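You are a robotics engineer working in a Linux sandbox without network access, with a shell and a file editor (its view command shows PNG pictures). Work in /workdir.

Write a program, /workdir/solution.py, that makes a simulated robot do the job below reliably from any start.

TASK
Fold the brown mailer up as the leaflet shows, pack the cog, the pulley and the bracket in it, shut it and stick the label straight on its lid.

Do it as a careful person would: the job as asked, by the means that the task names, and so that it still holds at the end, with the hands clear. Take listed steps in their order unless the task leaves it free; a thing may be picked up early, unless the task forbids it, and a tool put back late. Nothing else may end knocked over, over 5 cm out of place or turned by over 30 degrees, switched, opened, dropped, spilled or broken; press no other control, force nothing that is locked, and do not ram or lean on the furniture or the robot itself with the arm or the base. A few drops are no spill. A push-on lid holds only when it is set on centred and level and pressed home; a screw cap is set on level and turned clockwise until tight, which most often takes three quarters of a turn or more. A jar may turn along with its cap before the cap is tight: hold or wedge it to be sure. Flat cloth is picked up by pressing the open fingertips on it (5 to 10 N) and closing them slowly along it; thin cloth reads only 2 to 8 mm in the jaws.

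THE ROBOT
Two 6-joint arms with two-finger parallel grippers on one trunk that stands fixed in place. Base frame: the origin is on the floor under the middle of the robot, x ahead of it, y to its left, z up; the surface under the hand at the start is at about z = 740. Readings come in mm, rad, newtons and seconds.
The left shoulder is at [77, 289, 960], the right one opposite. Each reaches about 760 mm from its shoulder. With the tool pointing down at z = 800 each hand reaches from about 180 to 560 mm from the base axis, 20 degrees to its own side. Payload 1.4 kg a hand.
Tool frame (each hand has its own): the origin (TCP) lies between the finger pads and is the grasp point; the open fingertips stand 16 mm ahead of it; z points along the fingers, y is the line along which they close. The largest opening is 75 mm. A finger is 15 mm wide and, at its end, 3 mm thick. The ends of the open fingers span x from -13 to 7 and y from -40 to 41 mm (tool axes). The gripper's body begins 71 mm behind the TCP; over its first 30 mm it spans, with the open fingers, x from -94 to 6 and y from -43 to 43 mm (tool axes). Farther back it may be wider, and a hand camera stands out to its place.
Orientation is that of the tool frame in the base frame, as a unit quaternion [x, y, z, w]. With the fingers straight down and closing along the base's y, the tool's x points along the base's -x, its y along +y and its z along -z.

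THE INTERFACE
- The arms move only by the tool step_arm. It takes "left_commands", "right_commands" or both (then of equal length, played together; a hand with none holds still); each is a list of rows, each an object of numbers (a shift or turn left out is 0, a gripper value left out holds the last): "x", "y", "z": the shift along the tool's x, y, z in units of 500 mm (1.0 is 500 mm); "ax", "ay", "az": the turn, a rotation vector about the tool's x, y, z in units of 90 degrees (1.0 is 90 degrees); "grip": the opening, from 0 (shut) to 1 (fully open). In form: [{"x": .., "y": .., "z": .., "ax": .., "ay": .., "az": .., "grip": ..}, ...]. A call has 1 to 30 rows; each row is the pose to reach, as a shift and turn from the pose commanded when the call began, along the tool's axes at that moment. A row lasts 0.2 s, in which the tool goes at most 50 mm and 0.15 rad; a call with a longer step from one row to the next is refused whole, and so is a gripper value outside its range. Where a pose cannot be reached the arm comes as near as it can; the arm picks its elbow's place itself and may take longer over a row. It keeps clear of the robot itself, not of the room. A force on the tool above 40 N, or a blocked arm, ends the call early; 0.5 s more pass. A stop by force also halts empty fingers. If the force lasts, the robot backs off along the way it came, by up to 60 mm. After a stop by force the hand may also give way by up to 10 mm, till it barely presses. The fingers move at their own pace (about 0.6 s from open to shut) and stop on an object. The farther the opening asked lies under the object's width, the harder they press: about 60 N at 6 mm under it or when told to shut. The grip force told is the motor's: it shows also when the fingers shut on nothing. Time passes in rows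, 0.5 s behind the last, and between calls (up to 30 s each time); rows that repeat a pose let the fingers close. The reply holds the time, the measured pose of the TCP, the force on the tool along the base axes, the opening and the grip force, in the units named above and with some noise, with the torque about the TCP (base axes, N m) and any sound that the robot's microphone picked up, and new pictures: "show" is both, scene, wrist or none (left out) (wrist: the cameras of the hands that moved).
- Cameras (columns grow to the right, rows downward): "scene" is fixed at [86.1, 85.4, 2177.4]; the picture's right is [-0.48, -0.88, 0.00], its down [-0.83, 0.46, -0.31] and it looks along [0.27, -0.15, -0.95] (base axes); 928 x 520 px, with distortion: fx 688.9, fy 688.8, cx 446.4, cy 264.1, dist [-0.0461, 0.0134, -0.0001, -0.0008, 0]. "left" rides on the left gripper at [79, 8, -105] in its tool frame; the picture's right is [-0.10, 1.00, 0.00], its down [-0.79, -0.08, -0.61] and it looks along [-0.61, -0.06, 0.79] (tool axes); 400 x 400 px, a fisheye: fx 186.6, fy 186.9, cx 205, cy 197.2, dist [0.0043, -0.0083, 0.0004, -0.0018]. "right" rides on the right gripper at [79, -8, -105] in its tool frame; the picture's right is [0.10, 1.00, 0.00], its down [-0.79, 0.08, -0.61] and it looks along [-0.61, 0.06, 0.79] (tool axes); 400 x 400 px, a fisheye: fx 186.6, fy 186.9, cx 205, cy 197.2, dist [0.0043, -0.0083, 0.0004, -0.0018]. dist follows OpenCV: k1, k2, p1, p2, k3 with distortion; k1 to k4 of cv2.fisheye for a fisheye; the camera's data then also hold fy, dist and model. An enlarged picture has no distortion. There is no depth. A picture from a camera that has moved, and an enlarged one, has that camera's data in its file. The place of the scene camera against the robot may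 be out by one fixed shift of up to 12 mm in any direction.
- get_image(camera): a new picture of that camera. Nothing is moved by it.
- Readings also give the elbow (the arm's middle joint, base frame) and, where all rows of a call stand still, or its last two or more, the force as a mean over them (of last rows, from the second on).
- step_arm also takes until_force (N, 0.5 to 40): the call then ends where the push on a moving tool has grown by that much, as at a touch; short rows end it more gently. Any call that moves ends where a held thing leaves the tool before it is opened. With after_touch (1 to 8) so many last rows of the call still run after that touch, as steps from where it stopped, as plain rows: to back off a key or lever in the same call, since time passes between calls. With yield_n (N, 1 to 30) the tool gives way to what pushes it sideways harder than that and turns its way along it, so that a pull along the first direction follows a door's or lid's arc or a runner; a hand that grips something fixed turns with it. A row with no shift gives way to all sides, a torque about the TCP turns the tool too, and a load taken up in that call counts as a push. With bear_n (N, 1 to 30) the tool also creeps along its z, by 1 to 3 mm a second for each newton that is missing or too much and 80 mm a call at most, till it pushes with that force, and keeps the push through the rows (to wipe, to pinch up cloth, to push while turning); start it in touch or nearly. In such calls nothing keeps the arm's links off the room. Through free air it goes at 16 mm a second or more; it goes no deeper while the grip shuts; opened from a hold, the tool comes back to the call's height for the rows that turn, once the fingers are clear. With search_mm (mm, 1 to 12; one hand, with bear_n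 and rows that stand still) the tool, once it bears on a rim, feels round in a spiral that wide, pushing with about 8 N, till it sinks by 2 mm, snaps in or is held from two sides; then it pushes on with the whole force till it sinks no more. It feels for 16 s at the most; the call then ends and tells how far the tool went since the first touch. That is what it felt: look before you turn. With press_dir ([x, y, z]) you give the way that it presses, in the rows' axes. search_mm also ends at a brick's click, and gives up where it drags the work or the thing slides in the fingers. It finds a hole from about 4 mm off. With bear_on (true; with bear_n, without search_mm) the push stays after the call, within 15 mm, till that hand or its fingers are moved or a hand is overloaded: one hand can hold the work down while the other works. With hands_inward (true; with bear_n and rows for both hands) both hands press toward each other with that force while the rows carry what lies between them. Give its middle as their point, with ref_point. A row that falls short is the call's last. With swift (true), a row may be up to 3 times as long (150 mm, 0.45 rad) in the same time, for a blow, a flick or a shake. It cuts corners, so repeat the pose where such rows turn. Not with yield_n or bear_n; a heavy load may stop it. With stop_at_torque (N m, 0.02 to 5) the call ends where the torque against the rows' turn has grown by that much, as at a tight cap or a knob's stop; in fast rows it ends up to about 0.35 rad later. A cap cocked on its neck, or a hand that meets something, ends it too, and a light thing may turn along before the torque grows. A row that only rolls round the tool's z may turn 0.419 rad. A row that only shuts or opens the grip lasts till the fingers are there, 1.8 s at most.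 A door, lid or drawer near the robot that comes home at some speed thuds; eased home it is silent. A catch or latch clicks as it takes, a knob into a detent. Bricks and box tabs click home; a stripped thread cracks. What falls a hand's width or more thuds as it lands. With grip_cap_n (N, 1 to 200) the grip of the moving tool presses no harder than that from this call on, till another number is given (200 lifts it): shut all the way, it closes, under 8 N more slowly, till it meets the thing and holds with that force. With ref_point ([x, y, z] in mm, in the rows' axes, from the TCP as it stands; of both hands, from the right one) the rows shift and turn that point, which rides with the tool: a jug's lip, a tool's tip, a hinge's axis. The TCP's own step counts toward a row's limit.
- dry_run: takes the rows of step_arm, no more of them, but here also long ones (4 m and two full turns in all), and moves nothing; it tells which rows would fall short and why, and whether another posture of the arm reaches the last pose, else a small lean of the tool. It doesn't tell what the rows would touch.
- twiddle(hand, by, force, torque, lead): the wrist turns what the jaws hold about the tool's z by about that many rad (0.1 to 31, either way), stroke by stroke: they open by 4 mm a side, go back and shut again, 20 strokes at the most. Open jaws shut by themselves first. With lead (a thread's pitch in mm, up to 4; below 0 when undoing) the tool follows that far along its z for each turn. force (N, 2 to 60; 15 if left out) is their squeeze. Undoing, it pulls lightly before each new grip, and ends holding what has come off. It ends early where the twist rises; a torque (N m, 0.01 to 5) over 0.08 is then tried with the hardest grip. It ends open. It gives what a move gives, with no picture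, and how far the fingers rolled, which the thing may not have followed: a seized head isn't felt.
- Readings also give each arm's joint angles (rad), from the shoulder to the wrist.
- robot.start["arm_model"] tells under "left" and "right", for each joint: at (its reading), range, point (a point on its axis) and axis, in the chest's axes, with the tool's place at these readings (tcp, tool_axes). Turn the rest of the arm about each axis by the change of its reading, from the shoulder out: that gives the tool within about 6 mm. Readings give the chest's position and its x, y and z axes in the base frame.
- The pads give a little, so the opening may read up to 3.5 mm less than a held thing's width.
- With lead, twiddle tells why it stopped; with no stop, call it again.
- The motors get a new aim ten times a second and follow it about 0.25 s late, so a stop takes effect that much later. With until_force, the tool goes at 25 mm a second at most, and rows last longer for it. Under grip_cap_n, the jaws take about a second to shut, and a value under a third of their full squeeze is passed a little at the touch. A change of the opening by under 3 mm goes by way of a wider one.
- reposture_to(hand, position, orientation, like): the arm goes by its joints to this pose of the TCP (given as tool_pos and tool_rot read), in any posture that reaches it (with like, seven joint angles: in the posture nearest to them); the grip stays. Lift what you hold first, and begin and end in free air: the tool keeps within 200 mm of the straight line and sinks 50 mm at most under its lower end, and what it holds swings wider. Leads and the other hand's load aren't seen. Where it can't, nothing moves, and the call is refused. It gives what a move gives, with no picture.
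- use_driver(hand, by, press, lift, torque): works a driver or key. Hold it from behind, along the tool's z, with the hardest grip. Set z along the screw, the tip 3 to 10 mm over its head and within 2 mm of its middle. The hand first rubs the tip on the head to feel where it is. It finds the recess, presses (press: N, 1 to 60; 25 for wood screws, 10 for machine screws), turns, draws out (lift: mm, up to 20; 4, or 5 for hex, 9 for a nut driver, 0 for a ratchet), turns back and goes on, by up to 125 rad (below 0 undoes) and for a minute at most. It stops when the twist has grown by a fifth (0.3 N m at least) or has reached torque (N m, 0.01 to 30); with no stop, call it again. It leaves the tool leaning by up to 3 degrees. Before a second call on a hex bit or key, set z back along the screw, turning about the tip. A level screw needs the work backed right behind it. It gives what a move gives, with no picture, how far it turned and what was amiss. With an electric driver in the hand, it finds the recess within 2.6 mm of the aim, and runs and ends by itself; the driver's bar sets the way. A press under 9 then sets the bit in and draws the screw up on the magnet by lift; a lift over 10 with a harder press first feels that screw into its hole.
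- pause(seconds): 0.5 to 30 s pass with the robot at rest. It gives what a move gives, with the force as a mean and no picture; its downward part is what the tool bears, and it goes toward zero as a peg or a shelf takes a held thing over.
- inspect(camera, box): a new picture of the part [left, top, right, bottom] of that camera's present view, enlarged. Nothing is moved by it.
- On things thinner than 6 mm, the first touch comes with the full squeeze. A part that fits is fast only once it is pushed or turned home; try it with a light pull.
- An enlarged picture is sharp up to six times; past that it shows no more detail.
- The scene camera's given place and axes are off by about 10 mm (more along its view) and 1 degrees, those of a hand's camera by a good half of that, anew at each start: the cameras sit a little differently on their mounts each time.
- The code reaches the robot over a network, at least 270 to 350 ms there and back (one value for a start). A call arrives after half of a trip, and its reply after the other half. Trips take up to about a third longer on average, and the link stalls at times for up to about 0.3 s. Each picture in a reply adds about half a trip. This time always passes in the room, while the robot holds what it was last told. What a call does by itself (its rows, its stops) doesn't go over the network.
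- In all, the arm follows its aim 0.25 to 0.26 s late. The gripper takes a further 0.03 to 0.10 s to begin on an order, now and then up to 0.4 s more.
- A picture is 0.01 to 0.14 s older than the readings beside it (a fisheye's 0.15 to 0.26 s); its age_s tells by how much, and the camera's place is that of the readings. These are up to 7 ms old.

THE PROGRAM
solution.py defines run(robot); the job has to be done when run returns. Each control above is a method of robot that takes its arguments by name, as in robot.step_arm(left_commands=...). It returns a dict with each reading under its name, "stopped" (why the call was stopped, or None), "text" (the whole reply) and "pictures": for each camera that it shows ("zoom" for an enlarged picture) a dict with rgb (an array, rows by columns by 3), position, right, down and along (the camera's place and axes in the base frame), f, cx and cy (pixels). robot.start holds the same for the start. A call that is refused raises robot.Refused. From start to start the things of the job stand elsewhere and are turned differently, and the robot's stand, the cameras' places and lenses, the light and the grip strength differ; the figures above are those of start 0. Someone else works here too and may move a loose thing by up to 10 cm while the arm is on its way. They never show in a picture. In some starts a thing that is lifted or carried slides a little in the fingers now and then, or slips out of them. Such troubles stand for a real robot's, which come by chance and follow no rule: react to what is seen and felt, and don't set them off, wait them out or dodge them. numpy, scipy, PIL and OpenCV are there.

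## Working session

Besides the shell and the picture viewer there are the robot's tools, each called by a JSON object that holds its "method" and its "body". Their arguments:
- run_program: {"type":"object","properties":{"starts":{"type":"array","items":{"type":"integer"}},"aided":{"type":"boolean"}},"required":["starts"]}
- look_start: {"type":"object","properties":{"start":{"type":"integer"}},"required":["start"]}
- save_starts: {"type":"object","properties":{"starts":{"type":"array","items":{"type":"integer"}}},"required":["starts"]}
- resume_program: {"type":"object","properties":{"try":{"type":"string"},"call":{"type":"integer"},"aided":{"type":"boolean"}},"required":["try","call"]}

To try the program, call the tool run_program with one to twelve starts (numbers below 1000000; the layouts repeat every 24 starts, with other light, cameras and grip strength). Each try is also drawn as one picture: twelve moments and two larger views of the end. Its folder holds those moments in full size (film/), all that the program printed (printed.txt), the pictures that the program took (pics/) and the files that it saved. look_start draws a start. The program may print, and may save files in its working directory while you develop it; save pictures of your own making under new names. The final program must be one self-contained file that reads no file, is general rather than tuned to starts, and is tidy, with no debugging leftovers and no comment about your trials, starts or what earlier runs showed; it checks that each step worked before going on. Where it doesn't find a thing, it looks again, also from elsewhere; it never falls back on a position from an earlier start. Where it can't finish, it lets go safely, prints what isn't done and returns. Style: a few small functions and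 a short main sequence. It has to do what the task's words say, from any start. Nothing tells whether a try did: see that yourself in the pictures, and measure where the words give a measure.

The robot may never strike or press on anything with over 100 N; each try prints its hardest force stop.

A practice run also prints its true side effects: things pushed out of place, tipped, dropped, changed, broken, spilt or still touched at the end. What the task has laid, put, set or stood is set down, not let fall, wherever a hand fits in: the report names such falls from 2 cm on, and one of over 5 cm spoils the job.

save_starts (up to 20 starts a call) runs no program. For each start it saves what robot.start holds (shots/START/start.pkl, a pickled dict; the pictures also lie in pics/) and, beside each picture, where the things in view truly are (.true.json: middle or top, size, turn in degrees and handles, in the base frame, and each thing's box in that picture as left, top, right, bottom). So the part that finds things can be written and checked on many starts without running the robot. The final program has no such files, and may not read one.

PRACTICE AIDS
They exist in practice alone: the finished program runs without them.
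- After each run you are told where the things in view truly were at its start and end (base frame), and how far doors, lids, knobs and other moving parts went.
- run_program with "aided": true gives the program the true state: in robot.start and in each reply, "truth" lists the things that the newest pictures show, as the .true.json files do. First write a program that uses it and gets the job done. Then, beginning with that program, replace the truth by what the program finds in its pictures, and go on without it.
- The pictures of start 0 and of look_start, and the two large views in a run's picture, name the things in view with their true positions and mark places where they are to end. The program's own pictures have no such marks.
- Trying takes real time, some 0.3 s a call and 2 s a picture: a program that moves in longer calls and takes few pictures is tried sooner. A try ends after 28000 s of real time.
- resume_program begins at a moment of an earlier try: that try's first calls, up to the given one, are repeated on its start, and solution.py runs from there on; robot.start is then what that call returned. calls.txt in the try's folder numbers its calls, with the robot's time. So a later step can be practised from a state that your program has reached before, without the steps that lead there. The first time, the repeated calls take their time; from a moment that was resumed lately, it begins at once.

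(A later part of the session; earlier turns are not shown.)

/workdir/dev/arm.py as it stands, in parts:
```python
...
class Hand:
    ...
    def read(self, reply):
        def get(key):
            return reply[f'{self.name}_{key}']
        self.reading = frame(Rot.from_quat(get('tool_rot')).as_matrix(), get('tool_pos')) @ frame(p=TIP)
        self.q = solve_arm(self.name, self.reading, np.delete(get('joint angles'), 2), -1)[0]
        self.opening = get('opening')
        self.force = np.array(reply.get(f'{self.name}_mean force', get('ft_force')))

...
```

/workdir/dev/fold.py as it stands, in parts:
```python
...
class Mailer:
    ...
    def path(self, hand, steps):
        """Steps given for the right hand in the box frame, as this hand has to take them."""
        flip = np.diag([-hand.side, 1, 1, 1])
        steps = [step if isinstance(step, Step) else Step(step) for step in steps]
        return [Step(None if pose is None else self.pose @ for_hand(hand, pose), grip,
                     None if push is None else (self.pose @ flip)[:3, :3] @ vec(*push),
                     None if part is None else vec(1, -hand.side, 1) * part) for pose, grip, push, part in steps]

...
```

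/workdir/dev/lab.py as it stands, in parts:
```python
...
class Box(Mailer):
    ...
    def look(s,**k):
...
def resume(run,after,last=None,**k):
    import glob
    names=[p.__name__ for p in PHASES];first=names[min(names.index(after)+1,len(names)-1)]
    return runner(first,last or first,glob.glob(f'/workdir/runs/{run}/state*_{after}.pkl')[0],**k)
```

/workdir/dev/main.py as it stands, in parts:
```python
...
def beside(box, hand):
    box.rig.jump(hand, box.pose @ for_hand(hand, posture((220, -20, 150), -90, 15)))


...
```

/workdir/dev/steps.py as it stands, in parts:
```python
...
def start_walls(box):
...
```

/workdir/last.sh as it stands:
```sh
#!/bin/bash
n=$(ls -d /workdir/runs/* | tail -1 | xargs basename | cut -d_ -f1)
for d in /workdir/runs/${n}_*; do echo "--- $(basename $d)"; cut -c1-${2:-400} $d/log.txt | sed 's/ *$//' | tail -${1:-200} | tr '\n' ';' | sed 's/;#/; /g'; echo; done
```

```bash
cd /workdir/dev; cat label.py main.py shape.py
```

```text
from shut import *

# ---------------------------------------------------------------- the label
LABEL = raised(both_halves([(30, -40), (30, 40)]))
FEEDER_TOP = raised(both_halves([(60, -59), (60, 59)]))
FEEDER_HEIGHT = 75.0
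LABEL_SPOT = vec(21, 2, 71)     # the label's middle on the lid (box frame)
PINCH = vec(0, -29, 0)          # where the label is held (its own frame)


def spot_label(view, near, radius, yaws):
    """The pose of the label within the plane of a pose near it, or None."""
    chart, light = Chart(view, near, radius, 0.8), view.rgb.min(-1)
    pale = chart.of((view.chroma().sum(-1) < 0.42) & (light > 0.6 * np.percentile(chart.of(light), 97)))
    score = np.where(cv2.morphologyEx(pale, cv2.MORPH_CLOSE, np.ones((9, 9))) > 0.5, 1, -chart.of(0.3 + 0.7 * (view.rgb[..., 0] > 75)))
    pose = chart.match(score, [LABEL], near, yaws)[0]
    pose, mean = chart.match(score, [LABEL], pose, np.arange(-3, 3.1, 0.5))
    spot_label.mean = mean  #D
    return pose if mean > 0.6 else None


def find_label(rig, table):
    """Find the dark feeder, and the label that juts out from its top."""
    area = planar(table.front + 290, -380, 0, TABLE + FEEDER_HEIGHT)
    view = rig.scene_view(apply(area, raised(circle(300))))
    chart = Chart(view, area, 270, 3)
    dark = (view.rgb[..., 0] < 90) & (view.chroma().sum(-1) < 0.3)
    feeder = chart.match(chart.of(dark - 0.2), [FEEDER_TOP], area, range(0, 90, 6))[0]
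    label = spot_label(rig.scene_view(apply(feeder, raised(circle(125)))), feeder, 125, range(0, 180, 4))
    if label is None:
        rig.jump(rig.right, posture(feeder[:3, 3] + (-50, 0, 100), 180, 10))
        rig.wait()
        label = spot_label(rig.hand_view(rig.right), feeder, 160, range(0, 180, 4))
        park(rig, rig.right)
    if label is None:
        raise Failed('the label is not on its feeder')
    label = label if (inverse(label) @ feeder)[1, 3] > 0 else label @ planar(0, 0, 180)
    note('found', 'label', label, spot_label.mean)  #D
    return label


def offered(dip, height=0.0):
    """The label with its far edge over its place on the lid, and its near end raised by dip (box frame)."""
    return shift(*LABEL_SPOT + (0, 40, 1 + height)) @ frame(turn(EX, -dip)) @ shift(0, -40, 0)


def take_label(box, hand, label):
    """Pinch the label's free end and peel it off. Gives the fingertips' pose in the label's frame, or None."""
    def rating(dip, slant, roll):
        grasp = pointing(PINCH, 90 + slant, 0, roll)
        taking, laying = label @ about(PINCH, EX, -dip) @ grasp, box.pose @ offered(30) @ grasp
        return min(ease(hand, T, []) for T in (taking, taking @ shift(0, 0, -40), laying)) - dip / 100 - abs(slant - 15) / 200
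    dip, slant, roll = max(((dip, slant, roll) for dip in (35, 45, 55) for slant in range(-30, 46, 15) for roll in (90, -90)),
                           key=lambda way: rating(*way))
    note('label way', dip, slant, roll, rating(dip, slant, roll))  #D
    rig, grasp = box.rig, pointing(PINCH, 90 + slant, 0, roll)
    pose = label @ about(PINCH, EX, -dip) @ grasp
    rig.move(hand, Step(grip=44))
    rig.jump(hand, shift(0, 0, 60) @ pose @ shift(0, 0, -45))
    rig.move(hand, pose @ shift(0, 0, -45), Step(), Step())
    seen = spot_label(rig.hand_view(hand), label, 90, range(-12, 13, 4))
    note('close look', None if seen is None else ((inverse(label) @ seen)[:2, 3], yaw_of(inverse(label) @ seen)), spot_label.mean)  #D
    if seen is not None and np.linalg.norm(seen[:3, 3] - label[:3, 3]) > 12:
        rise(rig, hand)
        return None
    rig.move(hand, pose, *SHUT, speed=60)
    rig.move(hand, *(shift(*label[:3, :3] @ (0, 0.25 * z, z)) @ pose for z in (45, 100)), speed=50)
    return about(PINCH, EX, 4) @ grasp


def lay_label(box, hand, helper, grasp):
    """Set the label's far edge on the lid, hold it there with the other hand, and draw the fingers out from its near end."""
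    def held(dip, height=0.0, bend=0.0):
        return offered(dip, height) @ about(PINCH, EX, -bend) @ grasp
    box.move(hand, shift(150, 20, 0) @ held(38, 50), held(34, 20))
    box.rig.wait()
    expected = hand.pose @ inverse(grasp)
    seen = spot_label(box.rig.scene_view(apply(expected, raised(circle(90)))), expected, 90, range(-30, 31, 4))
    note('in hand', None if seen is None else ((inverse(expected) @ seen)[:2, 3], yaw_of(inverse(expected) @ seen)), spot_label.mean)  #D
    if seen is None:
        return False
    grasp = inverse(seen) @ hand.goal
    box.look()
    box.move(helper, Step(grip=0))
    box.rig.jump(helper, box.pose @ for_hand(helper, shift(140, 0, 90) @ fingertip(0, 26)))
    box.move_both({hand: [held(34, 12)], helper: [shift(10, 0, 35) @ fingertip(0, 26)]})
    box.move(hand, held(33), held(18, 0, 15), speed=40)
    box.press(helper, fingertip(0, 26), 0, 4)
    box.move(hand, held(13, 0, 20), Step(grip=10), Step(), *(shift(*p) @ held(13, 0, 20) for p in ((5, -12, 3), (20, -40, 8))), speed=35)
    box.move(hand, shift(130, -10, 70) @ held(13, 0, 35))
    box.release(helper, 14)
    return True


def fingertip(x, y):
    """The left hand's pose (given as for the right) that presses on this point of the stuck label."""
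    return posture((LABEL_SPOT + (x, y, 0)) * (-1, 1, 1), 0, 30, 0, (6, 0, 0))


def dab_label(box, hand):
    """Press the label on, row by row from its far end."""
    spots = [(x, y) for y, side in zip((33, 16, 0, -16, -33), (1, -1, 1, -1, 1)) for x in (-21 * side, 0, 21 * side)]
    for x, y in spots:
        pose, above = fingertip(x, y), shift(0, 0, 14 - 0.12 * y) @ fingertip(x, y)
        box.move(hand, above, pose, Step(push=-4 * EZ), Step(), Step(push=FREE), above, speed=70)


def stick_label(box, table):
    rig = box.rig
    for _ in range(3):
        grasp = take_label(box, rig.right, find_label(rig, table))
        laid = grasp is not None and lay_label(box, rig.right, rig.left, grasp)
        park(rig, rig.right)
        if laid:
            box.look()
            dab_label(box, rig.left)
            box.move(rig.left, posture((200, 0, 200), -45, 20))
            park(rig, rig.left)
            return
    raise Failed('the label does not come off its feeder')
from label import *

# ---------------------------------------------------------------- the job
def find_blank(rig):
    view, middle = rig.scene_view(), table_pose(470, 0)
    chart = Chart(view, middle, 500, 5)
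    blank, mean = chart.match(chart.of(card_map(view, middle)), faces_of({}), middle, range(0, 360, 3))
    if mean < 0.6:
        raise Failed('the flat mailer is not to be seen')
    return blank


def measure(box, count):
    for attempt in range(3):
        try:
            box.pose = calibrate(box.rig, find_blank(box.rig), count)
            note('G', box.pose)  #D
            return
        except Failed as e:
            note(e)  #D
            if attempt == 2:
                raise


def park_both(rig):
    for hand in rig.hands:
        rise(rig, hand)


def survey(box, job):
    rig = box.rig
    for hand in rig.hands:
        park(rig, hand)
    measure(box, 6)
    job['table'] = table = Table(rig.scene_view(), box.pose, find_parts(rig, PARTS).values())
    note('table', table.front, table.left, table.flat[:2, 3], table.upright[:2, 3])  #D


def clear(box, job):
    make_ready(box.rig, list(PARTS), job['table'])


def bring(box, job):
    bring_blank(box, job['table'].flat)
    park_both(box.rig)


def recalibrate(box, job):
    measure(box, len(VIEWPOINTS))
    make_ready(box.rig, list(PARTS), job['table'])


def beside(box, hand):
    box.rig.jump(hand, box.pose @ for_hand(hand, posture((220, -20, 150), -90, 15)))


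def walls(box, job):
    for hand in box.rig.hands:
        beside(box, hand)
    box.look()
    start_walls(box)
    carry(box, box.rig.left, job['table'].upright)
    box.look()


def overbend(box, job):
    left, right = box.rig.hands
    overbend_front(box)
    overbend_back(box)
    leave_handle(box, left)
    box.move(left, posture((200, -20, 130), -90, 20))
    box.look()
    box.press(left, BOX_HOLD, 0, 17, 90)
    box.look()


def right_side(box, job):
    make_side(box, box.rig.right)


def right_lock(box, job):
    lock_side(box, box.rig.right, box.rig.left)
    hold_side(box, box.rig.right)
    box.look()


def left_side(box, job):
    make_side(box, box.rig.left)


def left_lock(box, job):
    left, right = box.rig.hands
    box.expect(check=0)
    box.move(left, palm(13, 0), palm(13, 6), palm(22, 6), speed=40)
    press_home(box, left)
    leave_side(box, left)
    leave_side(box, right)
    park_both(box.rig)


def packing(box, job):
    pack(box, job['table'])


def flaps(box, job):
    left, right = box.rig.hands
    for hand in box.rig.hands:
        beside(box, hand)
    box.look()
    take_side(box, left)
    box.look()
    fold_tuck(box, right)
    fold_wing(box, right)
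    drop_side(box, left)
    take_side(box, right)
    box.look()
    fold_wing(box, left)
    drop_side(box, right)
    box.look()


def shutting(box, job):
    left, right = box.rig.hands
    steady(box, right)
    box.look()
    tuck_in(box, left)
    press_lid(box, left)
    box.release(right, 60)
    park_both(box.rig)
    box.folds.update(lid=88, tuck=92)
    box.look()


def labelling(box, job):
    stick_label(box, job['table'])
    box.look()


PHASES = [survey, clear, bring, recalibrate, walls, overbend, right_side, right_lock, left_side, left_lock, packing, flaps, shutting, labelling]
from dbg import *
from scipy.spatial import ConvexHull, cKDTree
def boxpts(x,y,z): return np.array([(a,b,c) for a in x for b in y for c in z],float)
def cyl(a,b,r,n=12):
    a,b=vec(*a),vec(*b);M=aim(b-a,(.3,.5,.81))
    ring=np.array([M@(r*np.cos(t),r*np.sin(t),0) for t in np.arange(n)*2*np.pi/n]);return np.vstack([a+ring,b+ring])
SEC=[(0,-6,2.8),(-20,-22,7.5),(-50,-48,19),(-63,-92,26),(-75,-92,26)]
def links(hand,q):
    s=SIDE[hand];y=300*s
    joints = (((60, y, 919), -s * EZ), ((80, y, 960), EY), ((80, y, 1224), EY),((325, y, 1284), EY), ((325, y, 1210), s * EX), ((325, y, 1175), s * EZ))
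    T=np.eye(4);o=[]
    for (p,a),an in zip(joints,np.degrees(q-Q_REST)):
        T=T@about(vec(*p),a,an);o.append(T@frame(p=(0,y,0)))
    return o
class Cv:
    def __init__(s,pts,step=8):
        h=ConvexHull(pts);s.v=pts;s.tri=h.simplices;s.n=h.equations[:,:3];s.eq=np.unique(h.equations.round(5),axis=0)
        P=[]
        for t in pts[h.simplices]:
            n=int(max(np.linalg.norm(t-np.roll(t,1,0),axis=1))/step)+1
            P+=[(i*t[0]+j*t[1]+(n-i-j)*t[2])/n for i in range(n+1) for j in range(n+1-i)]
        P=np.array(P);_,i=np.unique(np.round(P/(step*.7)),axis=0,return_index=True);s.p=np.vstack([P[i],pts])
FING={sg:[Cv(np.vstack([boxpts((a[1],6),(0,sg*a[2]),(a[0],)),boxpts((b[1],6),(0,sg*b[2]),(b[0],))]),4 if a[0]==0 else 7) for a,b in zip(SEC,SEC[1:])] for sg in (-1,1)}
TOOL={'body':Cv(boxpts((-94,6),(-45,45),(-95,-75))),'motor':Cv(cyl((-44,0,-95),(-44,0,-212),29))}
CAM={h:{'cam':Cv(boxpts((73,97),(8*SIDE[h]-11,8*SIDE[h]+11),(-140,-116))),'stalk':Cv(cyl((-15,0,-130),(80,8*SIDE[h],-130),5,4))} for h in HANDS}
ARM={'j5':(3,Cv(cyl((345,0,1210),(400,0,1210),30))),'l4':(3,Cv(np.vstack([cyl((325,-32,1284),(325,32,1284),30),boxpts((365,390),(-25,25),(1235,))]))),
     'fore':(2,Cv(np.vstack([cyl((120,0,1284),(300,0,1284),28)]),14)),'elbow':(2,Cv(np.vstack([cyl((80,-45,1224),(80,45,1224),35),cyl((125,-35,1280),(125,35,1280),30)]),14)),'upper':(1,Cv(cyl((80,0,960),(80,0,1224),35),20))}
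def parts(hand,q,grip,T=None):
    Ls=links(hand,q);T0=chain(hand,q)[2];T=T0 if T is None else T;C=T@inverse(T0)
    o=[(f'f{"+" if sg>0 else "-"}{i}',c,T@frame(p=(0,sg*grip/2,0))) for sg in FING for i,c in enumerate(FING[sg])]
    o+=[(n,c,T) for n,c in {**TOOL,**CAM[hand]}.items()]
    return o+[(n,c,C@Ls[i]) for n,(i,c) in ARM.items()]
def cloud(ps): return np.vstack([apply(T,c.p) for n,c,T in ps]),np.concatenate([[n]*len(c.p) for n,c,T in ps])
def arm_gap(a,b):
    A,na=cloud(a);B,nb=cloud(b);d,i=cKDTree(A).query(B,distance_upper_bound=80);k=d.argmin()
    return (d[k],na[i[k]],nb[k]) if d[k]<80 else (80,'','')
def poly_dist(P,poly):
    a=poly;d=np.roll(poly,-1,0)-a;w=P[:,None]-a;t=np.clip((w*d).sum(2)/np.maximum((d*d).sum(1),1e-9),0,1)
    dist=np.linalg.norm(w-t[...,None]*d,axis=2).min(1)
    cr=((a[:,1]>P[:,None,1])!=(a[:,1]+d[:,1]>P[:,None,1]))&(w[...,0]<d[:,0]*w[...,1]/np.where(d[:,1]==0,1e-9,d[:,1]))
    return np.where(cr.sum(1)%2==1,0,dist)
def panel_gaps(ps,B,folds,touch=()):
    A,n=cloud([p for p in ps if p[0] not in('upper','elbow')]);A=apply(inverse(B),A);Fr=panel_frames(folds);out=[]
    tip=np.isin(n,('f+0','f-0'));fing=np.char.startswith(n,'f+')|np.char.startswith(n,'f-')
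    for k,p in PANELS.items():
        Q=apply(inverse(Fr[k]),A);Q[:,2]-=CARD/2;lo,hi=p[3].min(0)-30,p[3].max(0)+30
        m=(np.abs(Q[:,2])<30)&np.all((Q[:,:2]>lo)&(Q[:,:2]<hi),1)
        if k in touch: m&=~tip
        if k+'!' in touch: m&=~fing
        if abs(Fr[k][2,2]-1)<1e-3 and abs(Fr[k][2,3])<1: continue
        if not m.any(): continue
        d=np.hypot(poly_dist(Q[m,:2],p[3]),Q[m,2])-CARD/2+(8 if k in touch else 0);i=d.argmin();out.append((d[i],f'{n[m][i]}~{k}'))
    return out
```

```bash
cd /workdir; cat dev/dbg.py; python - <<'E'
import re
s=open('dev/main.py').read()
s=s.replace("""        beside(box, hand)
    box.look()
    start_walls(box)""","""        beside(box, hand)
    box.folds = dict.fromkeys(box.folds, 0.0)
    box.look()
    start_walls(box)""")
open('dev/main.py','w').write(s)
E
cat > solution.py <<'E'
import sys; sys.path.insert(0,'/workdir/dev')
from lab import *
run=resume('077_start3','recalibrate',last='left_lock')
E
```

```text
from cam import *
import json,pickle,os,sys
np.set_printoptions(precision=2,suppress=True,linewidth=200)
NAMES={'front wall':'front','back wall':'back','lid':'lid','tuck flap':'tuck'}
for s in HANDS: NAMES.update({f'{s} front ear':f'{s} front ear',f'{s} back ear':f'{s} back ear',f'{s} outer wall':f'{s} outer',f'{s} wall top':f'{s} top',f'{s} inner wall':f'{s} inner',f'{s} lid wing':f'{s} wing'})
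PIV={'front':(0,-51.5),'back':(0,51.5),'lid':(0,119.5),'tuck':(0,219.3)}
for sg,s in ((-1,'left'),(1,'right')): PIV.update({f'{s} front ear':(sg*89.9,-86.3),f'{s} back ear':(sg*89.9,86.3),f'{s} outer':(sg*93.2,0),f'{s} top':(sg*161.3,0),f'{s} inner':(sg*168.1,0),f'{s} wing':(sg*82.1,167.7)})
def true_folds(truth):
    return {NAMES[t['name'][13:]]:t['now'] for t in truth if 'now' in t and t['name'].startswith('brown')}
def true_box(truth,flat=True):
    m=[t for t in truth if t['name']=='brown mailer'][0]
    A=[(0,0)];B=[m['centre'][:2]]
    for t in truth:
        if 'pivot' in t and t['name'].startswith('brown'):
            n=NAMES[t['name'][13:]]
            if flat or PANELS[n][0]=='floor': A.append(PIV[n]);B.append(t['pivot'][:2])
    A=np.pad(np.array(A,float),((0,0),(0,1)));B=np.array(B)
    f=lambda x:frame(turn(EZ,x[2]),(x[0],x[1],TABLE))
    r=least_squares(lambda x:np.r_[(apply(f(x),A)[:,:2]-B).ravel(),x[2]-m['yaw']],[*m['centre'][:2],m['yaw']])
    return f(r.x)
def xyyaw(B): return np.r_[B[:2,3],np.degrees(np.arctan2(B[1,0],B[0,0]))]
def draw_box(view,box,folds={},s=2,im=None,col=(0,255,255)):
    if im is None: im=cv2.resize(view.rgb[...,::-1].astype(np.uint8),None,fx=s,fy=s,interpolation=cv2.INTER_CUBIC)
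    F=panel_frames(folds)
    for n,p in PANELS.items():
        o=p[3]; pts=np.vstack([a+np.linspace(0,1,8)[:,None]*(b-a) for a,b in zip(o,np.roll(o,-1,0))])
        px=view.project(apply(box@F[n],np.c_[pts,np.full(len(pts),CARD/2)]))
        cv2.polylines(im,[np.int32(((px+.5)*s-.5)*16)],True,col,1,cv2.LINE_AA,4)
    return im

class Spy:
    """wraps the robot: counts calls, logs"""
    def __init__(s,robot,n0=0):
        s._r=robot; s.start=robot.start; s.Refused=robot.Refused; s.n=n0; s.last=robot.start; s.truth=robot.start.get('truth',[])
        s.folds={};s.told={}
        s.f=open('log.txt','a'); s.full=open('full.txt','a')
    def __getattr__(s,name):
        def call(**kw):
            r=getattr(s._r,name)(**kw); s.n+=1; s.last=r
            if 'truth' in r: s.truth=r['truth'];s.folds.update(true_folds(s.truth))
            s.full.write(f'#{s.n} {name} '+str({k:(len(v) if 'commands' in k else v) for k,v in kw.items()})+'\n'+r['text']+'\n'+s.state()+'\n'); s.full.flush()
            if r.get('stopped'):
                s.log('STOP',r['stopped'].split(';')[0][11:].replace(' (the readings are from after the stop)',''));s.stops=s.__dict__.get('stops',0)+('left the tool' not in r['stopped'])
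                assert s.stops<5,'too many stops'
            for l in r['text'].split('\n'):
                if 'sound' in l or 'heard' in l or 'click' in l or 'leant' in l or 'out of reach' in l: s.log(l.replace('out of reach, approached as far as the arm can','OOR'))
            return r
        return call
    def state(s):
        m=[t for t in s.truth if t['name']=='brown mailer']
        ab=lambda k:''.join(w[0] for w in k.split()).upper() if ' ' in k else k
        return (f"box{[int(x) for x in m[0]['centre']]} {m[0]['yaw']:.0f} t{m[0]['tilt']:.0f} " if m else '')+' '.join(f'{ab(k)}={v:.0f}' for k,v in sorted(true_folds(s.truth).items()) if abs(v)>.5)
    def changes(s):
        m=[t for t in s.truth if t['name']=='brown mailer']
        ab=lambda k:''.join(w[0] for w in k.split()).upper() if ' ' in k else k
        now={ab(k):v for k,v in s.folds.items()}
        if m: now.update(X=m[0]['centre'][0],Y=m[0]['centre'][1],Z=m[0]['centre'][2]-741,yaw=m[0]['yaw'],tilt=m[0]['tilt'])
        ch={k:v for k,v in now.items() if abs(v-s.told.get(k,0))>1.2};s.told.update(ch)
        return ' '.join(f'{k}={v:.0f}' for k,v in sorted(ch.items()))
    def log(s,*a):
        print(f'#{s.n}',*a,file=s.f,flush=True)
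```

{"method": "resume_program", "body": {"try": "077_start3", "call": 206, "aided": true}}

```text
start 3: the program ran to its end; ended at 360 s after 27 calls; force stops 0; side effects: post box left side is still touched; post box left inner is still touched; picture: runs/078_start3/film.png
truly, at the start (base frame, mm): brown mailer middle [515.0, 59.0, 741.0], turned 132.0 degrees; cog middle [479.0, 294.0, 748.0], turned 91.0 degrees; brown mailer inside top [512.0, 56.0, 743.0], turned 132.0 degrees; pulley middle [322.0, 489.0, 748.0], turned 100.0 degrees; bracket middle [592.0, 302.0, 748.0], turned 154.0 degrees; label middle [358.0, -309.0, 815.0], turned -75.0 degrees; brown mailer right lid wing middle [318.0, 24.0, 741.0], turned to 0.0 degrees (shut 90.0, open 0.0); brown mailer tuck flap middle [330.0, -109.0, 741.0], turned to -0.0 degrees (shut 90.0, open 0.0); brown mailer lid middle [390.0, -55.0, 741.0], turned to -0.0 degrees (shut 90.0, open 0.0); brown mailer right inner wall middle [380.0, 208.0, 741.0], turned to -0.0 degrees (shut 90.0, open 0.0); brown mailer right back ear middle [377.0, 86.0, 741.0], turned to 0.0 degrees (shut 90.0, open 0.0); brown mailer right wall top middle [404.0, 181.0, 741.0], turned to -0.0 degrees (shut 90.0, open 0.0); brown mailer back wall middle [452.0, 1.0, 741.0], turned to -0.0 degrees (shut 90.0, open 0.0); brown mailer right outer wall middle [429.0, 153.0, 741.0], turned to -0.0 degrees (shut 90.0, open 0.0); brown mailer left lid wing middle [462.0, -134.0, 741.0], turned to 0.0 degrees (shut 90.0, open 0.0); brown mailer right front ear middle [501.0, 199.0, 741.0], turned to -0.0 degrees (shut 90.0, open 0.0)
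truly, at the end (base frame, mm): brown mailer middle [385.0, 100.0, 742.0], turned -91.0 degrees; cog middle [470.0, 451.0, 748.0], turned 111.0 degrees; brown mailer inside top [389.0, 100.0, 743.0], turned -91.0 degrees; pulley middle [322.0, 489.0, 748.0], turned 100.0 degrees; bracket middle [628.0, 356.0, 748.0], turned -110.0 degrees; label middle [358.0, -309.0, 815.0], turned -75.0 degrees; brown mailer left outer wall middle [387.0, 227.0, 742.0], turned to 0.1 degrees (shut 90.0, open 0.0); brown mailer left inner wall middle [388.0, 277.0, 775.0], turned to 66.1 degrees (shut 90.0, open 0.0); brown mailer left wall top middle [388.0, 264.0, 742.0], turned to 8.2 degrees (shut 90.0, open 0.0); brown mailer left back ear middle [471.0, 211.0, 742.0], turned to 0.4 degrees (shut 90.0, open 0.0); brown mailer left front ear middle [303.0, 214.0, 742.0], turned to 0.3 degrees (shut 90.0, open 0.0); brown mailer back wall middle [471.0, 98.0, 741.0], turned to 0.0 degrees (shut 90.0, open 0.0); brown mailer front wall middle [300.0, 101.0, 742.0], turned to 0.1 degrees (shut 90.0, open 0.0); brown mailer left lid wing middle [556.0, 204.0, 742.0], turned to 0.4 degrees (shut 90.0, open 0.0); brown mailer lid middle [554.0, 97.0, 741.0], turned to -0.0 degrees (shut 90.0, open 0.0); brown mailer right back ear middle [467.0, -14.0, 742.0], turned to 0.0 degrees (shut 90.0, open 0.0)
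truly, parts that move: brown mailer right lid wing turns from 90 (shut) to 0 (open) degrees: 0 at the start, 0 to 0.6 on the way, 0.6 at the end; brown mailer tuck flap turns from 90 (shut) to 0 (open) degrees: -0 at the start, -0 to 0.4 on the way, 0.4 at the end; brown mailer lid turns from 90 (shut) to 0 (open) degrees: -0 at the start, -0 to 0.1 on the way, -0 at the end; brown mailer right inner wall turns from 90 (shut) to 0 (open) degrees: -0 at the start, -0 to 34 on the way, 26.8 at the end; brown mailer right back ear turns from 90 (shut) to 0 (open) degrees: 0 at the start, -0.1 to 0.6 on the way, 0 at the end; brown mailer right wall top turns from 90 (shut) to 0 (open) degrees: -0 at the start, -0 to 14.7 on the way, 1.2 at the end; brown mailer back wall turns from 90 (shut) to 0 (open) degrees: -0 at the start, -0 to -0 on the way, 0 at the end; brown mailer right outer wall turns from 90 (shut) to 0 (open) degrees: -0 at the start, -0.1 to 0.1 on the way, -0 at the end
```

```bash
cd /workdir; ./last.sh
```

```text
--- 078_start3
#209 walls; 222 start_walls RI=27; 225 STOP row 7 (right hand): the arm was blocked; 226 STOP row 4 (right hand): the arm was blocked; 229 STOP row 5 (right hand): the arm was blocked; 232 STOP row 9 (right hand): the arm was blocked; 233 STOP row 4 (right hand): the arm was blocked; 233 FAIL main:62 walls steps:72 start_walls steps:32 lift_flap fold:49 move_both arm:185 move_both arm:173 move_both dbg:44 call AssertionError: too many stops;
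```

```bash
cd /workdir; awk '/^#22[2-6] /,/^box/' runs/078_start3/full.txt | grep -v -e chest -e elbow -e torque -e gripper_force| cut -c1-330
```

```text
#222 inspect {'camera': 'scene', 'box': [342, 146, 536, 332]}
2.77 times; it has an f, cx and cy of its own
box[386, 103, 741] -91 t0 RI=27 RT=1 RW=1
#223 step_arm {'left_commands': 13, 'right_commands': 13}
time: 335.6
left_tool_pos: [388.1, 324.4, 847.8]
left_tool_rot: [0.003, 1.0, -0.005, -0.017]
left_ft_force: [-0.8, 0.2, 0.1]
left_opening: 49.7
left_joint angles: [-0.068, 0.518, 0.0, 1.714, 0.944, 1.564, -0.075]
right_tool_pos: [388.5, 123.8, 853.9]
right_tool_rot: [-0.115, 0.913, 0.378, 0.102]
right_ft_force: [-0.6, -0.3, -0.3]
right_opening: 0.0
right_joint angles: [0.721, 0.75, 0.0, 1.527, 0.195, 1.08, 0.644]
left joints allow a turn about the tool's z of: [2.094, -2.094]
right joints allow a turn about the tool's z of: [1.396, -2.793]
box[386, 103, 741] -91 t0 
#224 step_arm {'right_commands': 5}
time: 337.5
left_tool_pos: [388.1, 324.1, 847.9]
left_tool_rot: [0.004, 1.0, -0.006, -0.017]
left_ft_force: [-0.4, -0.4, 0.3]
left_opening: 49.7
left_joint angles: [-0.068, 0.518, 0.0, 1.712, 0.944, 1.562, -0.075]
right_tool_pos: [387.9, 245.6, 792.1]
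right_tool_rot: [-0.113, 0.911, 0.383, 0.1]
right_ft_force: [-3.6, -4.3, 0.3]
right_opening: 0.0
right_joint angles: [0.885, 1.223, 0.0, 0.895, 0.29, 1.18, 0.789]
right joints allow a turn about the tool's z of: [1.222, -2.793]
box[386, 103, 741] -91 t0 
#225 step_arm {'right_commands': 7}
time: 340.4
left_tool_pos: [388.3, 323.7, 847.7]
left_tool_rot: [0.004, 1.0, -0.006, -0.017]
left_ft_force: [0.0, -0.2, -0.2]
left_opening: 49.7
left_joint angles: [-0.066, 0.518, 0.0, 1.712, 0.944, 1.56, -0.075]
right_tool_pos: [386.9, 248.3, 769.9]
right_tool_rot: [-0.113, 0.91, 0.388, 0.096]
right_ft_force: [0.0, -1.1, 0.2]
right_opening: 0.0
right_joint angles: [0.885, 1.279, 0.0, 0.883, 0.241, 1.166, 0.796]
right joints allow a turn about the tool's z of: [1.222, -2.793]
stops so far: 1
stopped in row 7 (right hand): the arm was blocked; the commanded pose is now the measured one
box[386, 103, 742] -91 t0 LT=1
#226 step_arm {'left_commands': 4, 'right_commands': 4}
time: 342.6
left_tool_pos: [388.6, 322.7, 847.1]
left_tool_rot: [0.004, 1.0, -0.006, -0.017]
left_ft_force: [0.8, 0.0, -0.5]
left_opening: 49.7
left_joint angles: [-0.065, 0.52, 0.0, 1.712, 0.942, 1.56, -0.073]
right_tool_pos: [387.4, 248.9, 771.6]
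right_tool_rot: [-0.113, 0.905, 0.397, 0.099]
right_ft_force: [-0.7, -0.2, -0.7]
right_opening: 0.0
right_joint angles: [0.883, 1.271, 0.0, 0.908, 0.208, 1.159, 0.801]
left joints allow a turn about the tool's z of: [2.094, -2.094]
right joints allow a turn about the tool's z of: [1.222, -2.793]
stops so far: 2
stopped in row 4 (right hand): the arm was blocked; the commanded pose is now the measured one
box[386, 103, 742] -91 t0 LT=1
```

View /workdir/runs/078_start3/film.png

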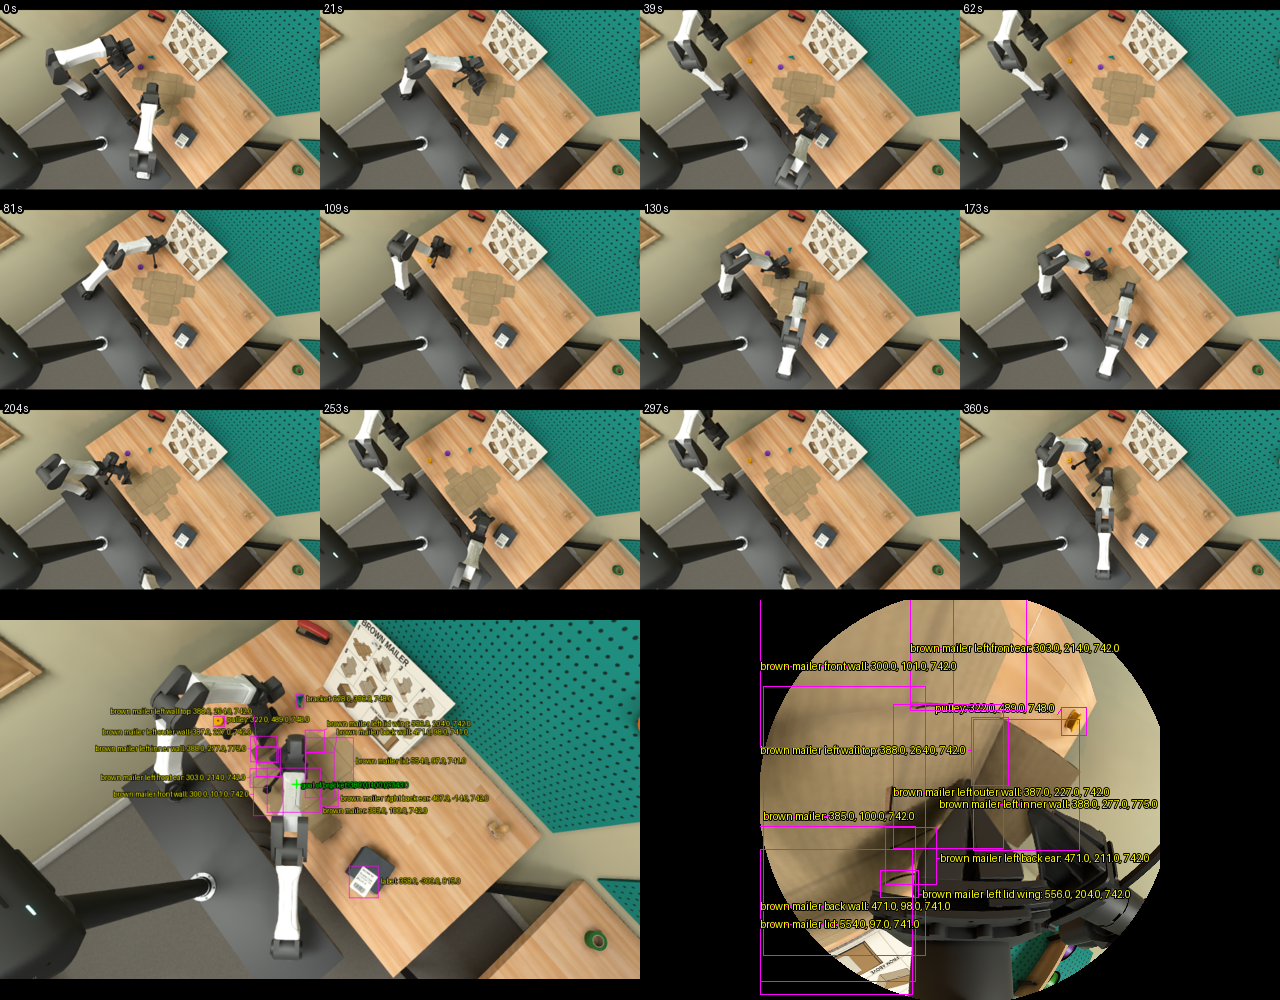

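```bash
cd /workdir; cat feas.py; cat dev/exp.py | head -120; cat dry.sh
```

```text
import sys; sys.path.insert(0,'/workdir/dev')
from exp import *
import inspect
REC=[]
class Rec(Dry):
    def move_both(self,paths,speed=150,**o):
        fr=[f for f in inspect.stack() if ('steps.py' in f.filename or 'shut.py' in f.filename)]
        name=(fr[-1].function+(':%d'%fr[-1].lineno if fr[-1].function=='start_walls' else '')) if fr else 'glue'
        if name=='make_side': name=fr[-2].function
        plans={h:h.plan(p,300) for h,p in paths.items()};n=max(map(len,plans.values()))
        for i in range(n):
            for h,p in plans.items(): h.advance(p[((i+1)*len(p)-1)//n]);h.q=h.goal_q;h.opening=h.grip
            if i%3==2 or i==n-1:
                for h in plans: REC.append((name,h.name,inverse(self.box.pose)@h.goal,h.grip,h.push@self.box.pose[:3,:3],h.part))
        return True
def record(seq):
    m=LabBox(DrySpy(),'/workdir/runs/026_start14/state419.pkl');m.rig.__class__=Rec;m.pose=table_pose(385,0,-90);m.peek=lambda *a,**k:0;seq(m,*m.rig.hands)
def evaluate(B,low=None):
    out={};Q={}
    for name,h,T,g,push,part in REC:
        q,m=solve_arm(h,B@T,Q.get(h))
        if m<-.1: q,m=max((q,m),solve_arm(h,B@T),key=lambda r:r[1])
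        why='R'
        if m>-1:
            Q[h]=q;p,a,tp=chain(h,q);qc=q+(B[:3,:3]@push)@jacobian(p,a,apply(tp,part))[:3]/1000/STIFFNESS
            mm=np.r_[np.min([q-Q_LOW,Q_HIGH-q,qc-Q_LOW,Q_HIGH-qc],0),9];m=m if m<.029 else mm.min();why=str(mm.argmin()+1)
            b=body_gap(parts(h,qc,g))[0]/100
            if b<m: m,why=b,'b'
            if low is not None: low.append((name,h,apply(inverse(B),cloud(parts(h,q,g))[0])))
        out[name,h[0]]=min(out.get((name,h[0]),(9,)),(m,why))
    return out
def seq(m,L,R):
    start_walls(m);overbend_front(m);overbend_back(m);leave_handle(m,L);m.move(L,posture((200,-20,130),-90,20));m.press(L,BOX_HOLD,0,17,90)
    make_side(m,R);lock_side(m,R,L);hold_side(m,R);make_side(m,L);m.move(L, palm(13, 0));press_home(m,L);leave_side(m,L);leave_side(m,R)
    take_side(m,L);fold_tuck(m,R);fold_wing(m,R);drop_side(m,L);take_side(m,R);fold_wing(m,L);drop_side(m,R);steady(m,R);tuck_in(m,L);press_lid(m,L)
if __name__=='__main__':
    record(seq)
    from multiprocessing import Pool
    S=[(X,Y) for X in (355,385,420,460) for Y in (-40,0,50,100)]
    res=Pool(2).map(evaluate,[table_pose(X,Y,-90) for X,Y in S])
    print(' '*20,' '.join(f'{X}/{Y:<3}' for X,Y in S))
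    for k in res[0]:
        if min(r[k][0] for r in res)<.0: print(f'{k[0]:18}{k[1]} ',' '.join(f'{r[k][0]*100:4.0f}:{r[k][1]} ' if r[k][0]<.03 else '   .   ' for r in res))
    low=[];evaluate(table_pose(400,0,-90),low);pickle.dump(low,open('dev/low.pkl','wb'))
from shape import *
from shut import *
import traceback
def restore(S,path):
    rig=Rig.__new__(Rig);rig.robot=S;rig.clicks=0
    rig.hands,rig.scene,B,G=pickle.load(open(path,'rb'));rig.left,rig.right=rig.hands
    for h in rig.hands:
        if not hasattr(h,'adrift'): h.adrift=True
        if not hasattr(h,'part'): h.part=FREE
        if not hasattr(h,'goal_q'): h.friction=FRICTION;h.anchor(h.command_q)
    return rig,B,G
def store(rig,B,G): pickle.dump((rig.hands,rig.scene,B,G),open(f'state{rig.robot.n}.pkl','wb'));rig.robot.log('stored')
def runner(go,n0):
    def run(robot):
        S=Spy(robot,n0)
        try: go(S)
        except Exception: S.log(' '.join(l.strip().replace('File "/workdir/','') for l in traceback.format_exc().split('\n')[2:] if not l.startswith('    '))[-600:])
    return run
def gap(rig):
    g=arm_gap(*[parts(h.name,h.q,h.opening) for h in rig.hands]);return f'gap {g[0]:.0f} {g[1]}/{g[2]}'
def body_gap(ps):
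    A,n=cloud([p for p in ps if p[0] not in('upper','elbow')]);d=np.maximum(A[:,0]-162,A[:,2]-860);k=d.argmin();return d[k],n[k]
def table_gap(ps):
    A,n=cloud([p for p in ps if p[0][:3] not in('upp','elb')]);d=A[:,2]-TABLE+5*np.isin(n,('f+0','f-0'));k=d.argmin();return d[k],n[k]
def both_gaps(ps,pc):
    w=lambda P:[p for p in P if p[0] in('l4','j5','fore')];a=arm_gap(*map(w,pc))
    return [arm_gap(*ps),arm_gap(*pc)+('cmd',),(a[0]-20,a[1],a[2],'cmd'),(lambda b:(b[0]-22,b[1],b[2]))(arm_gap(*map(w,ps)))]
def offset(h):
    D=inverse(chain(h.name,h.goal_q)[2]@frame(p=-TIP))@chain(h.name,h.command_q)[2]@frame(p=-TIP);return np.linalg.norm(D[:3,3]),np.linalg.norm(rotvec(D[:3,:3]))
class Dry(Rig):
    """offline: follows goals exactly, reports clearances"""
    def move_both(self,paths,speed=150,**o):
        import inspect
        fr=[f for f in inspect.stack() if 'exp.py' not in f.filename and 'arm.py' not in f.filename and f.function not in ('move','move_both','press','release')][0]
        plans={h:h.plan(p,max(speed,100)) for h,p in paths.items()};n=max(map(len,plans.values()))
        g=(99,);b=(99,);t=(99,);c=(99,);m=9;off=0
        for i in range(n):
            for h,p in plans.items(): h.advance(p[((i+1)*len(p)-1)//n]);h.q=h.goal_q;h.opening=h.grip;m=min(m,(h.command_q-Q_LOW).min(),(Q_HIGH-h.command_q).min())
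            off=max(off,*(max(offset(h)[0],offset(h)[1]*345) for h in plans))
            if i%2 and i<n-1: continue
            ps=[parts(h.name,h.q,h.grip) for h in self.hands];pc=[parts(h.name,h.command_q,h.grip) for h in self.hands]
            g=min(g,*both_gaps(ps,pc));b=min(b,*map(body_gap,pc));t=min(t,*[table_gap(parts(h.name,h.q,h.grip,h.goal)) for h in self.hands])
            if self.box.folds.get('check',1): c=min(c,self.box.card_gap(paths))
        w=[f'{k} {v[0]:.0f} {" ".join(v[1:])}' for k,v,l in (('arms',g,10),('body',b,8),('table',t,1),('card',c,5)) if v[0]<l]+([f'margin {m:.2f}'] if m<.08 else [])+([f'offset {off:.0f}'] if off>122 else [])
        if w: print(f'{fr.function}:{fr.lineno}',w)
        return True
    def jump(self,h,T):
        q,m=h.joints(T);assert m>0,'jump unreachable';h.q=q;h.anchor(q)
    def wait(self,s=0): pass
    def scene_view(self,p=None): pass
    def hand_view(self,h): pass
class DrySpy:
    n=0;dry=True;truth=[]
    def log(s,*a): pass
    def state(s): return ''
    changes=state
class Lab:
    def __init__(s,S,path):
        s.S=S;s.rig,s.B,s.G=restore(S,path);s.dry=isinstance(S,DrySpy);s.folds={}
        if s.dry: s.rig.__class__=Dry
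    def P(s,p,z=-EZ,x=-EY,o=(0,0,0)): return s.B@frame(aim(z,x),p)@frame(p=-np.array(o,float))
    def F(s,*f): return s.B[:3,:3]@vec(*f)
    def rep(s,tag,h,o=(0,0,0)):
        I=inverse(s.B);f=lambda v:' '.join(f'{x:.0f}' for x in v)
        s.S.log(tag,'goal',f(apply(I@h.goal,o)),'| is',f(apply(I@h.pose,o)),'| F',' '.join(f'{x:.1f}' for x in h.force@s.B[:3,:3]),'|',s.S.state())
    def look(s,c=(0,0,0),r=130):
        if s.dry: return
        v=s.rig.scene_view(apply(s.B,vec(*c)+r*np.array([(-1,-1,0),(1,1,0),(-1,1,0),(1,-1,0)])))
        s.B=s.G@true_box(s.S.truth,False);s.folds.update(true_folds(s.S.truth));return v
    def store(s):
        if not s.dry: store(s.rig,s.B,s.G)

class LabBox(Mailer):
    def __init__(s,S,path):
        s.S=S;s.rig,s.pose,s.G=restore(S,path);s.dry=isinstance(S,DrySpy);s.folds={}
        if isinstance(s.G,tuple): s.G,s.folds=s.G
        if s.dry: s.rig.__class__=Dry;s.rig.box=s
        else: S.folds={**s.folds,**S.folds};S.folds.pop('check',0);S.changes()
    def rep(s,tag,h,part=(0,0,0)):
        I=np.diag([-h.side,1,1,1])@inverse(s.pose);f=lambda v:' '.join(f'{x:.0f}' for x in v);o=vec(*part)*(1,-h.side,1)
        s.S.log(tag,f(apply(I@h.goal,o)),'|',f(apply(I@h.pose,o)),'| F',' '.join(f'{x:.1f}' for x in I[:3,:3]@h.force),'|',s.S.changes())
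    def look(s,c=(0,0,0),r=130,tag='look'):
        if s.dry: return
        v=s.rig.scene_view(apply(s.pose,vec(*c)+r*np.array([(-1,-1,0),(1,1,0),(-1,1,0),(1,-1,0)])))
        s.pose=s.G@true_box(s.S.truth,False);s.folds.update(s.S.folds);s.S.log(tag,s.S.changes());return v
    def store(s):
        if not s.dry: store(s.rig,s.pose,(s.G,s.folds))
    def card_gap(s,hands):
        out=[(99,)]
        for h in hands:
            ps=[p for p in parts(h.name,h.q,h.grip,h.goal) if p[0] not in('f+0','f-0','f+1','f-1')]
            out+=[(d,h.name[0]+':'+n) for d,n in panel_gaps(ps,s.pose,s.folds)]
        return min(out)
    def expect(s,**k):
        if s.dry: s.folds.update({a.replace('_',' '):v for a,v in k.items()})
    def peek(s,tag,hand=None,c=(0,0,0),part=(0,0,0),**k):
        if s.dry:
            s.expect(**k);g=s.card_gap(s.rig.hands)
            if k and g[0]<5: print('peek',tag,f'{g[0]:.0f}',g[1])
            return
        s.rig.scene_view(apply(s.pose,vec(*c)+(60 if c[2]>140 else 130)*np.array([(-1,-1,0),(1,1,0),(-1,1,0),(1,-1,0)])))
        if hand: s.rep(tag,hand,part)
        else: s.S.log(tag,s.S.changes())
    def wrist(s,h,c,r=40):
        if s.dry: return
        v=View(s.S.get_image(camera=h.name)['pictures'][h.name],h.camera);u,w=v.project(apply(s.pose,c))
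        u,w=np.clip((u,w),r,400-r);s.S.inspect(camera=h.name,box=[int(x) for x in (u-r,w-r,u+r,w+r)])
    def all(s,tag='all'):
        if s.dry: return
        for c in ((0,-70,0),(0,90,30),(90,0,0),(-90,0,0)):
            s.rig.scene_view(apply(s.pose,vec(*c)+45*np.array([(-1,-1,0),(1,1,0),(-1,1,0),(1,-1,0)])))
        s.S.log(tag,s.S.changes())
    def fine(s,side):
        if not s.dry: s.S.log('   ',*(f"{s.S.folds.get(side+' '+k,0):.1f}" for k in ('outer','top','inner')),*(f"{s.S.folds[k]:.1f}" for k in ('front','back')),[h.opening for h in s.rig.hands])
#!/bin/bash
cd /workdir; python -c "
import solution as s
s.go(s.DrySpy())" 2>&1 | grep -v "^    \|dev/\(arm\|exp\)\|Traceback\|<string>" | uniq | tail -${1:-25}
```

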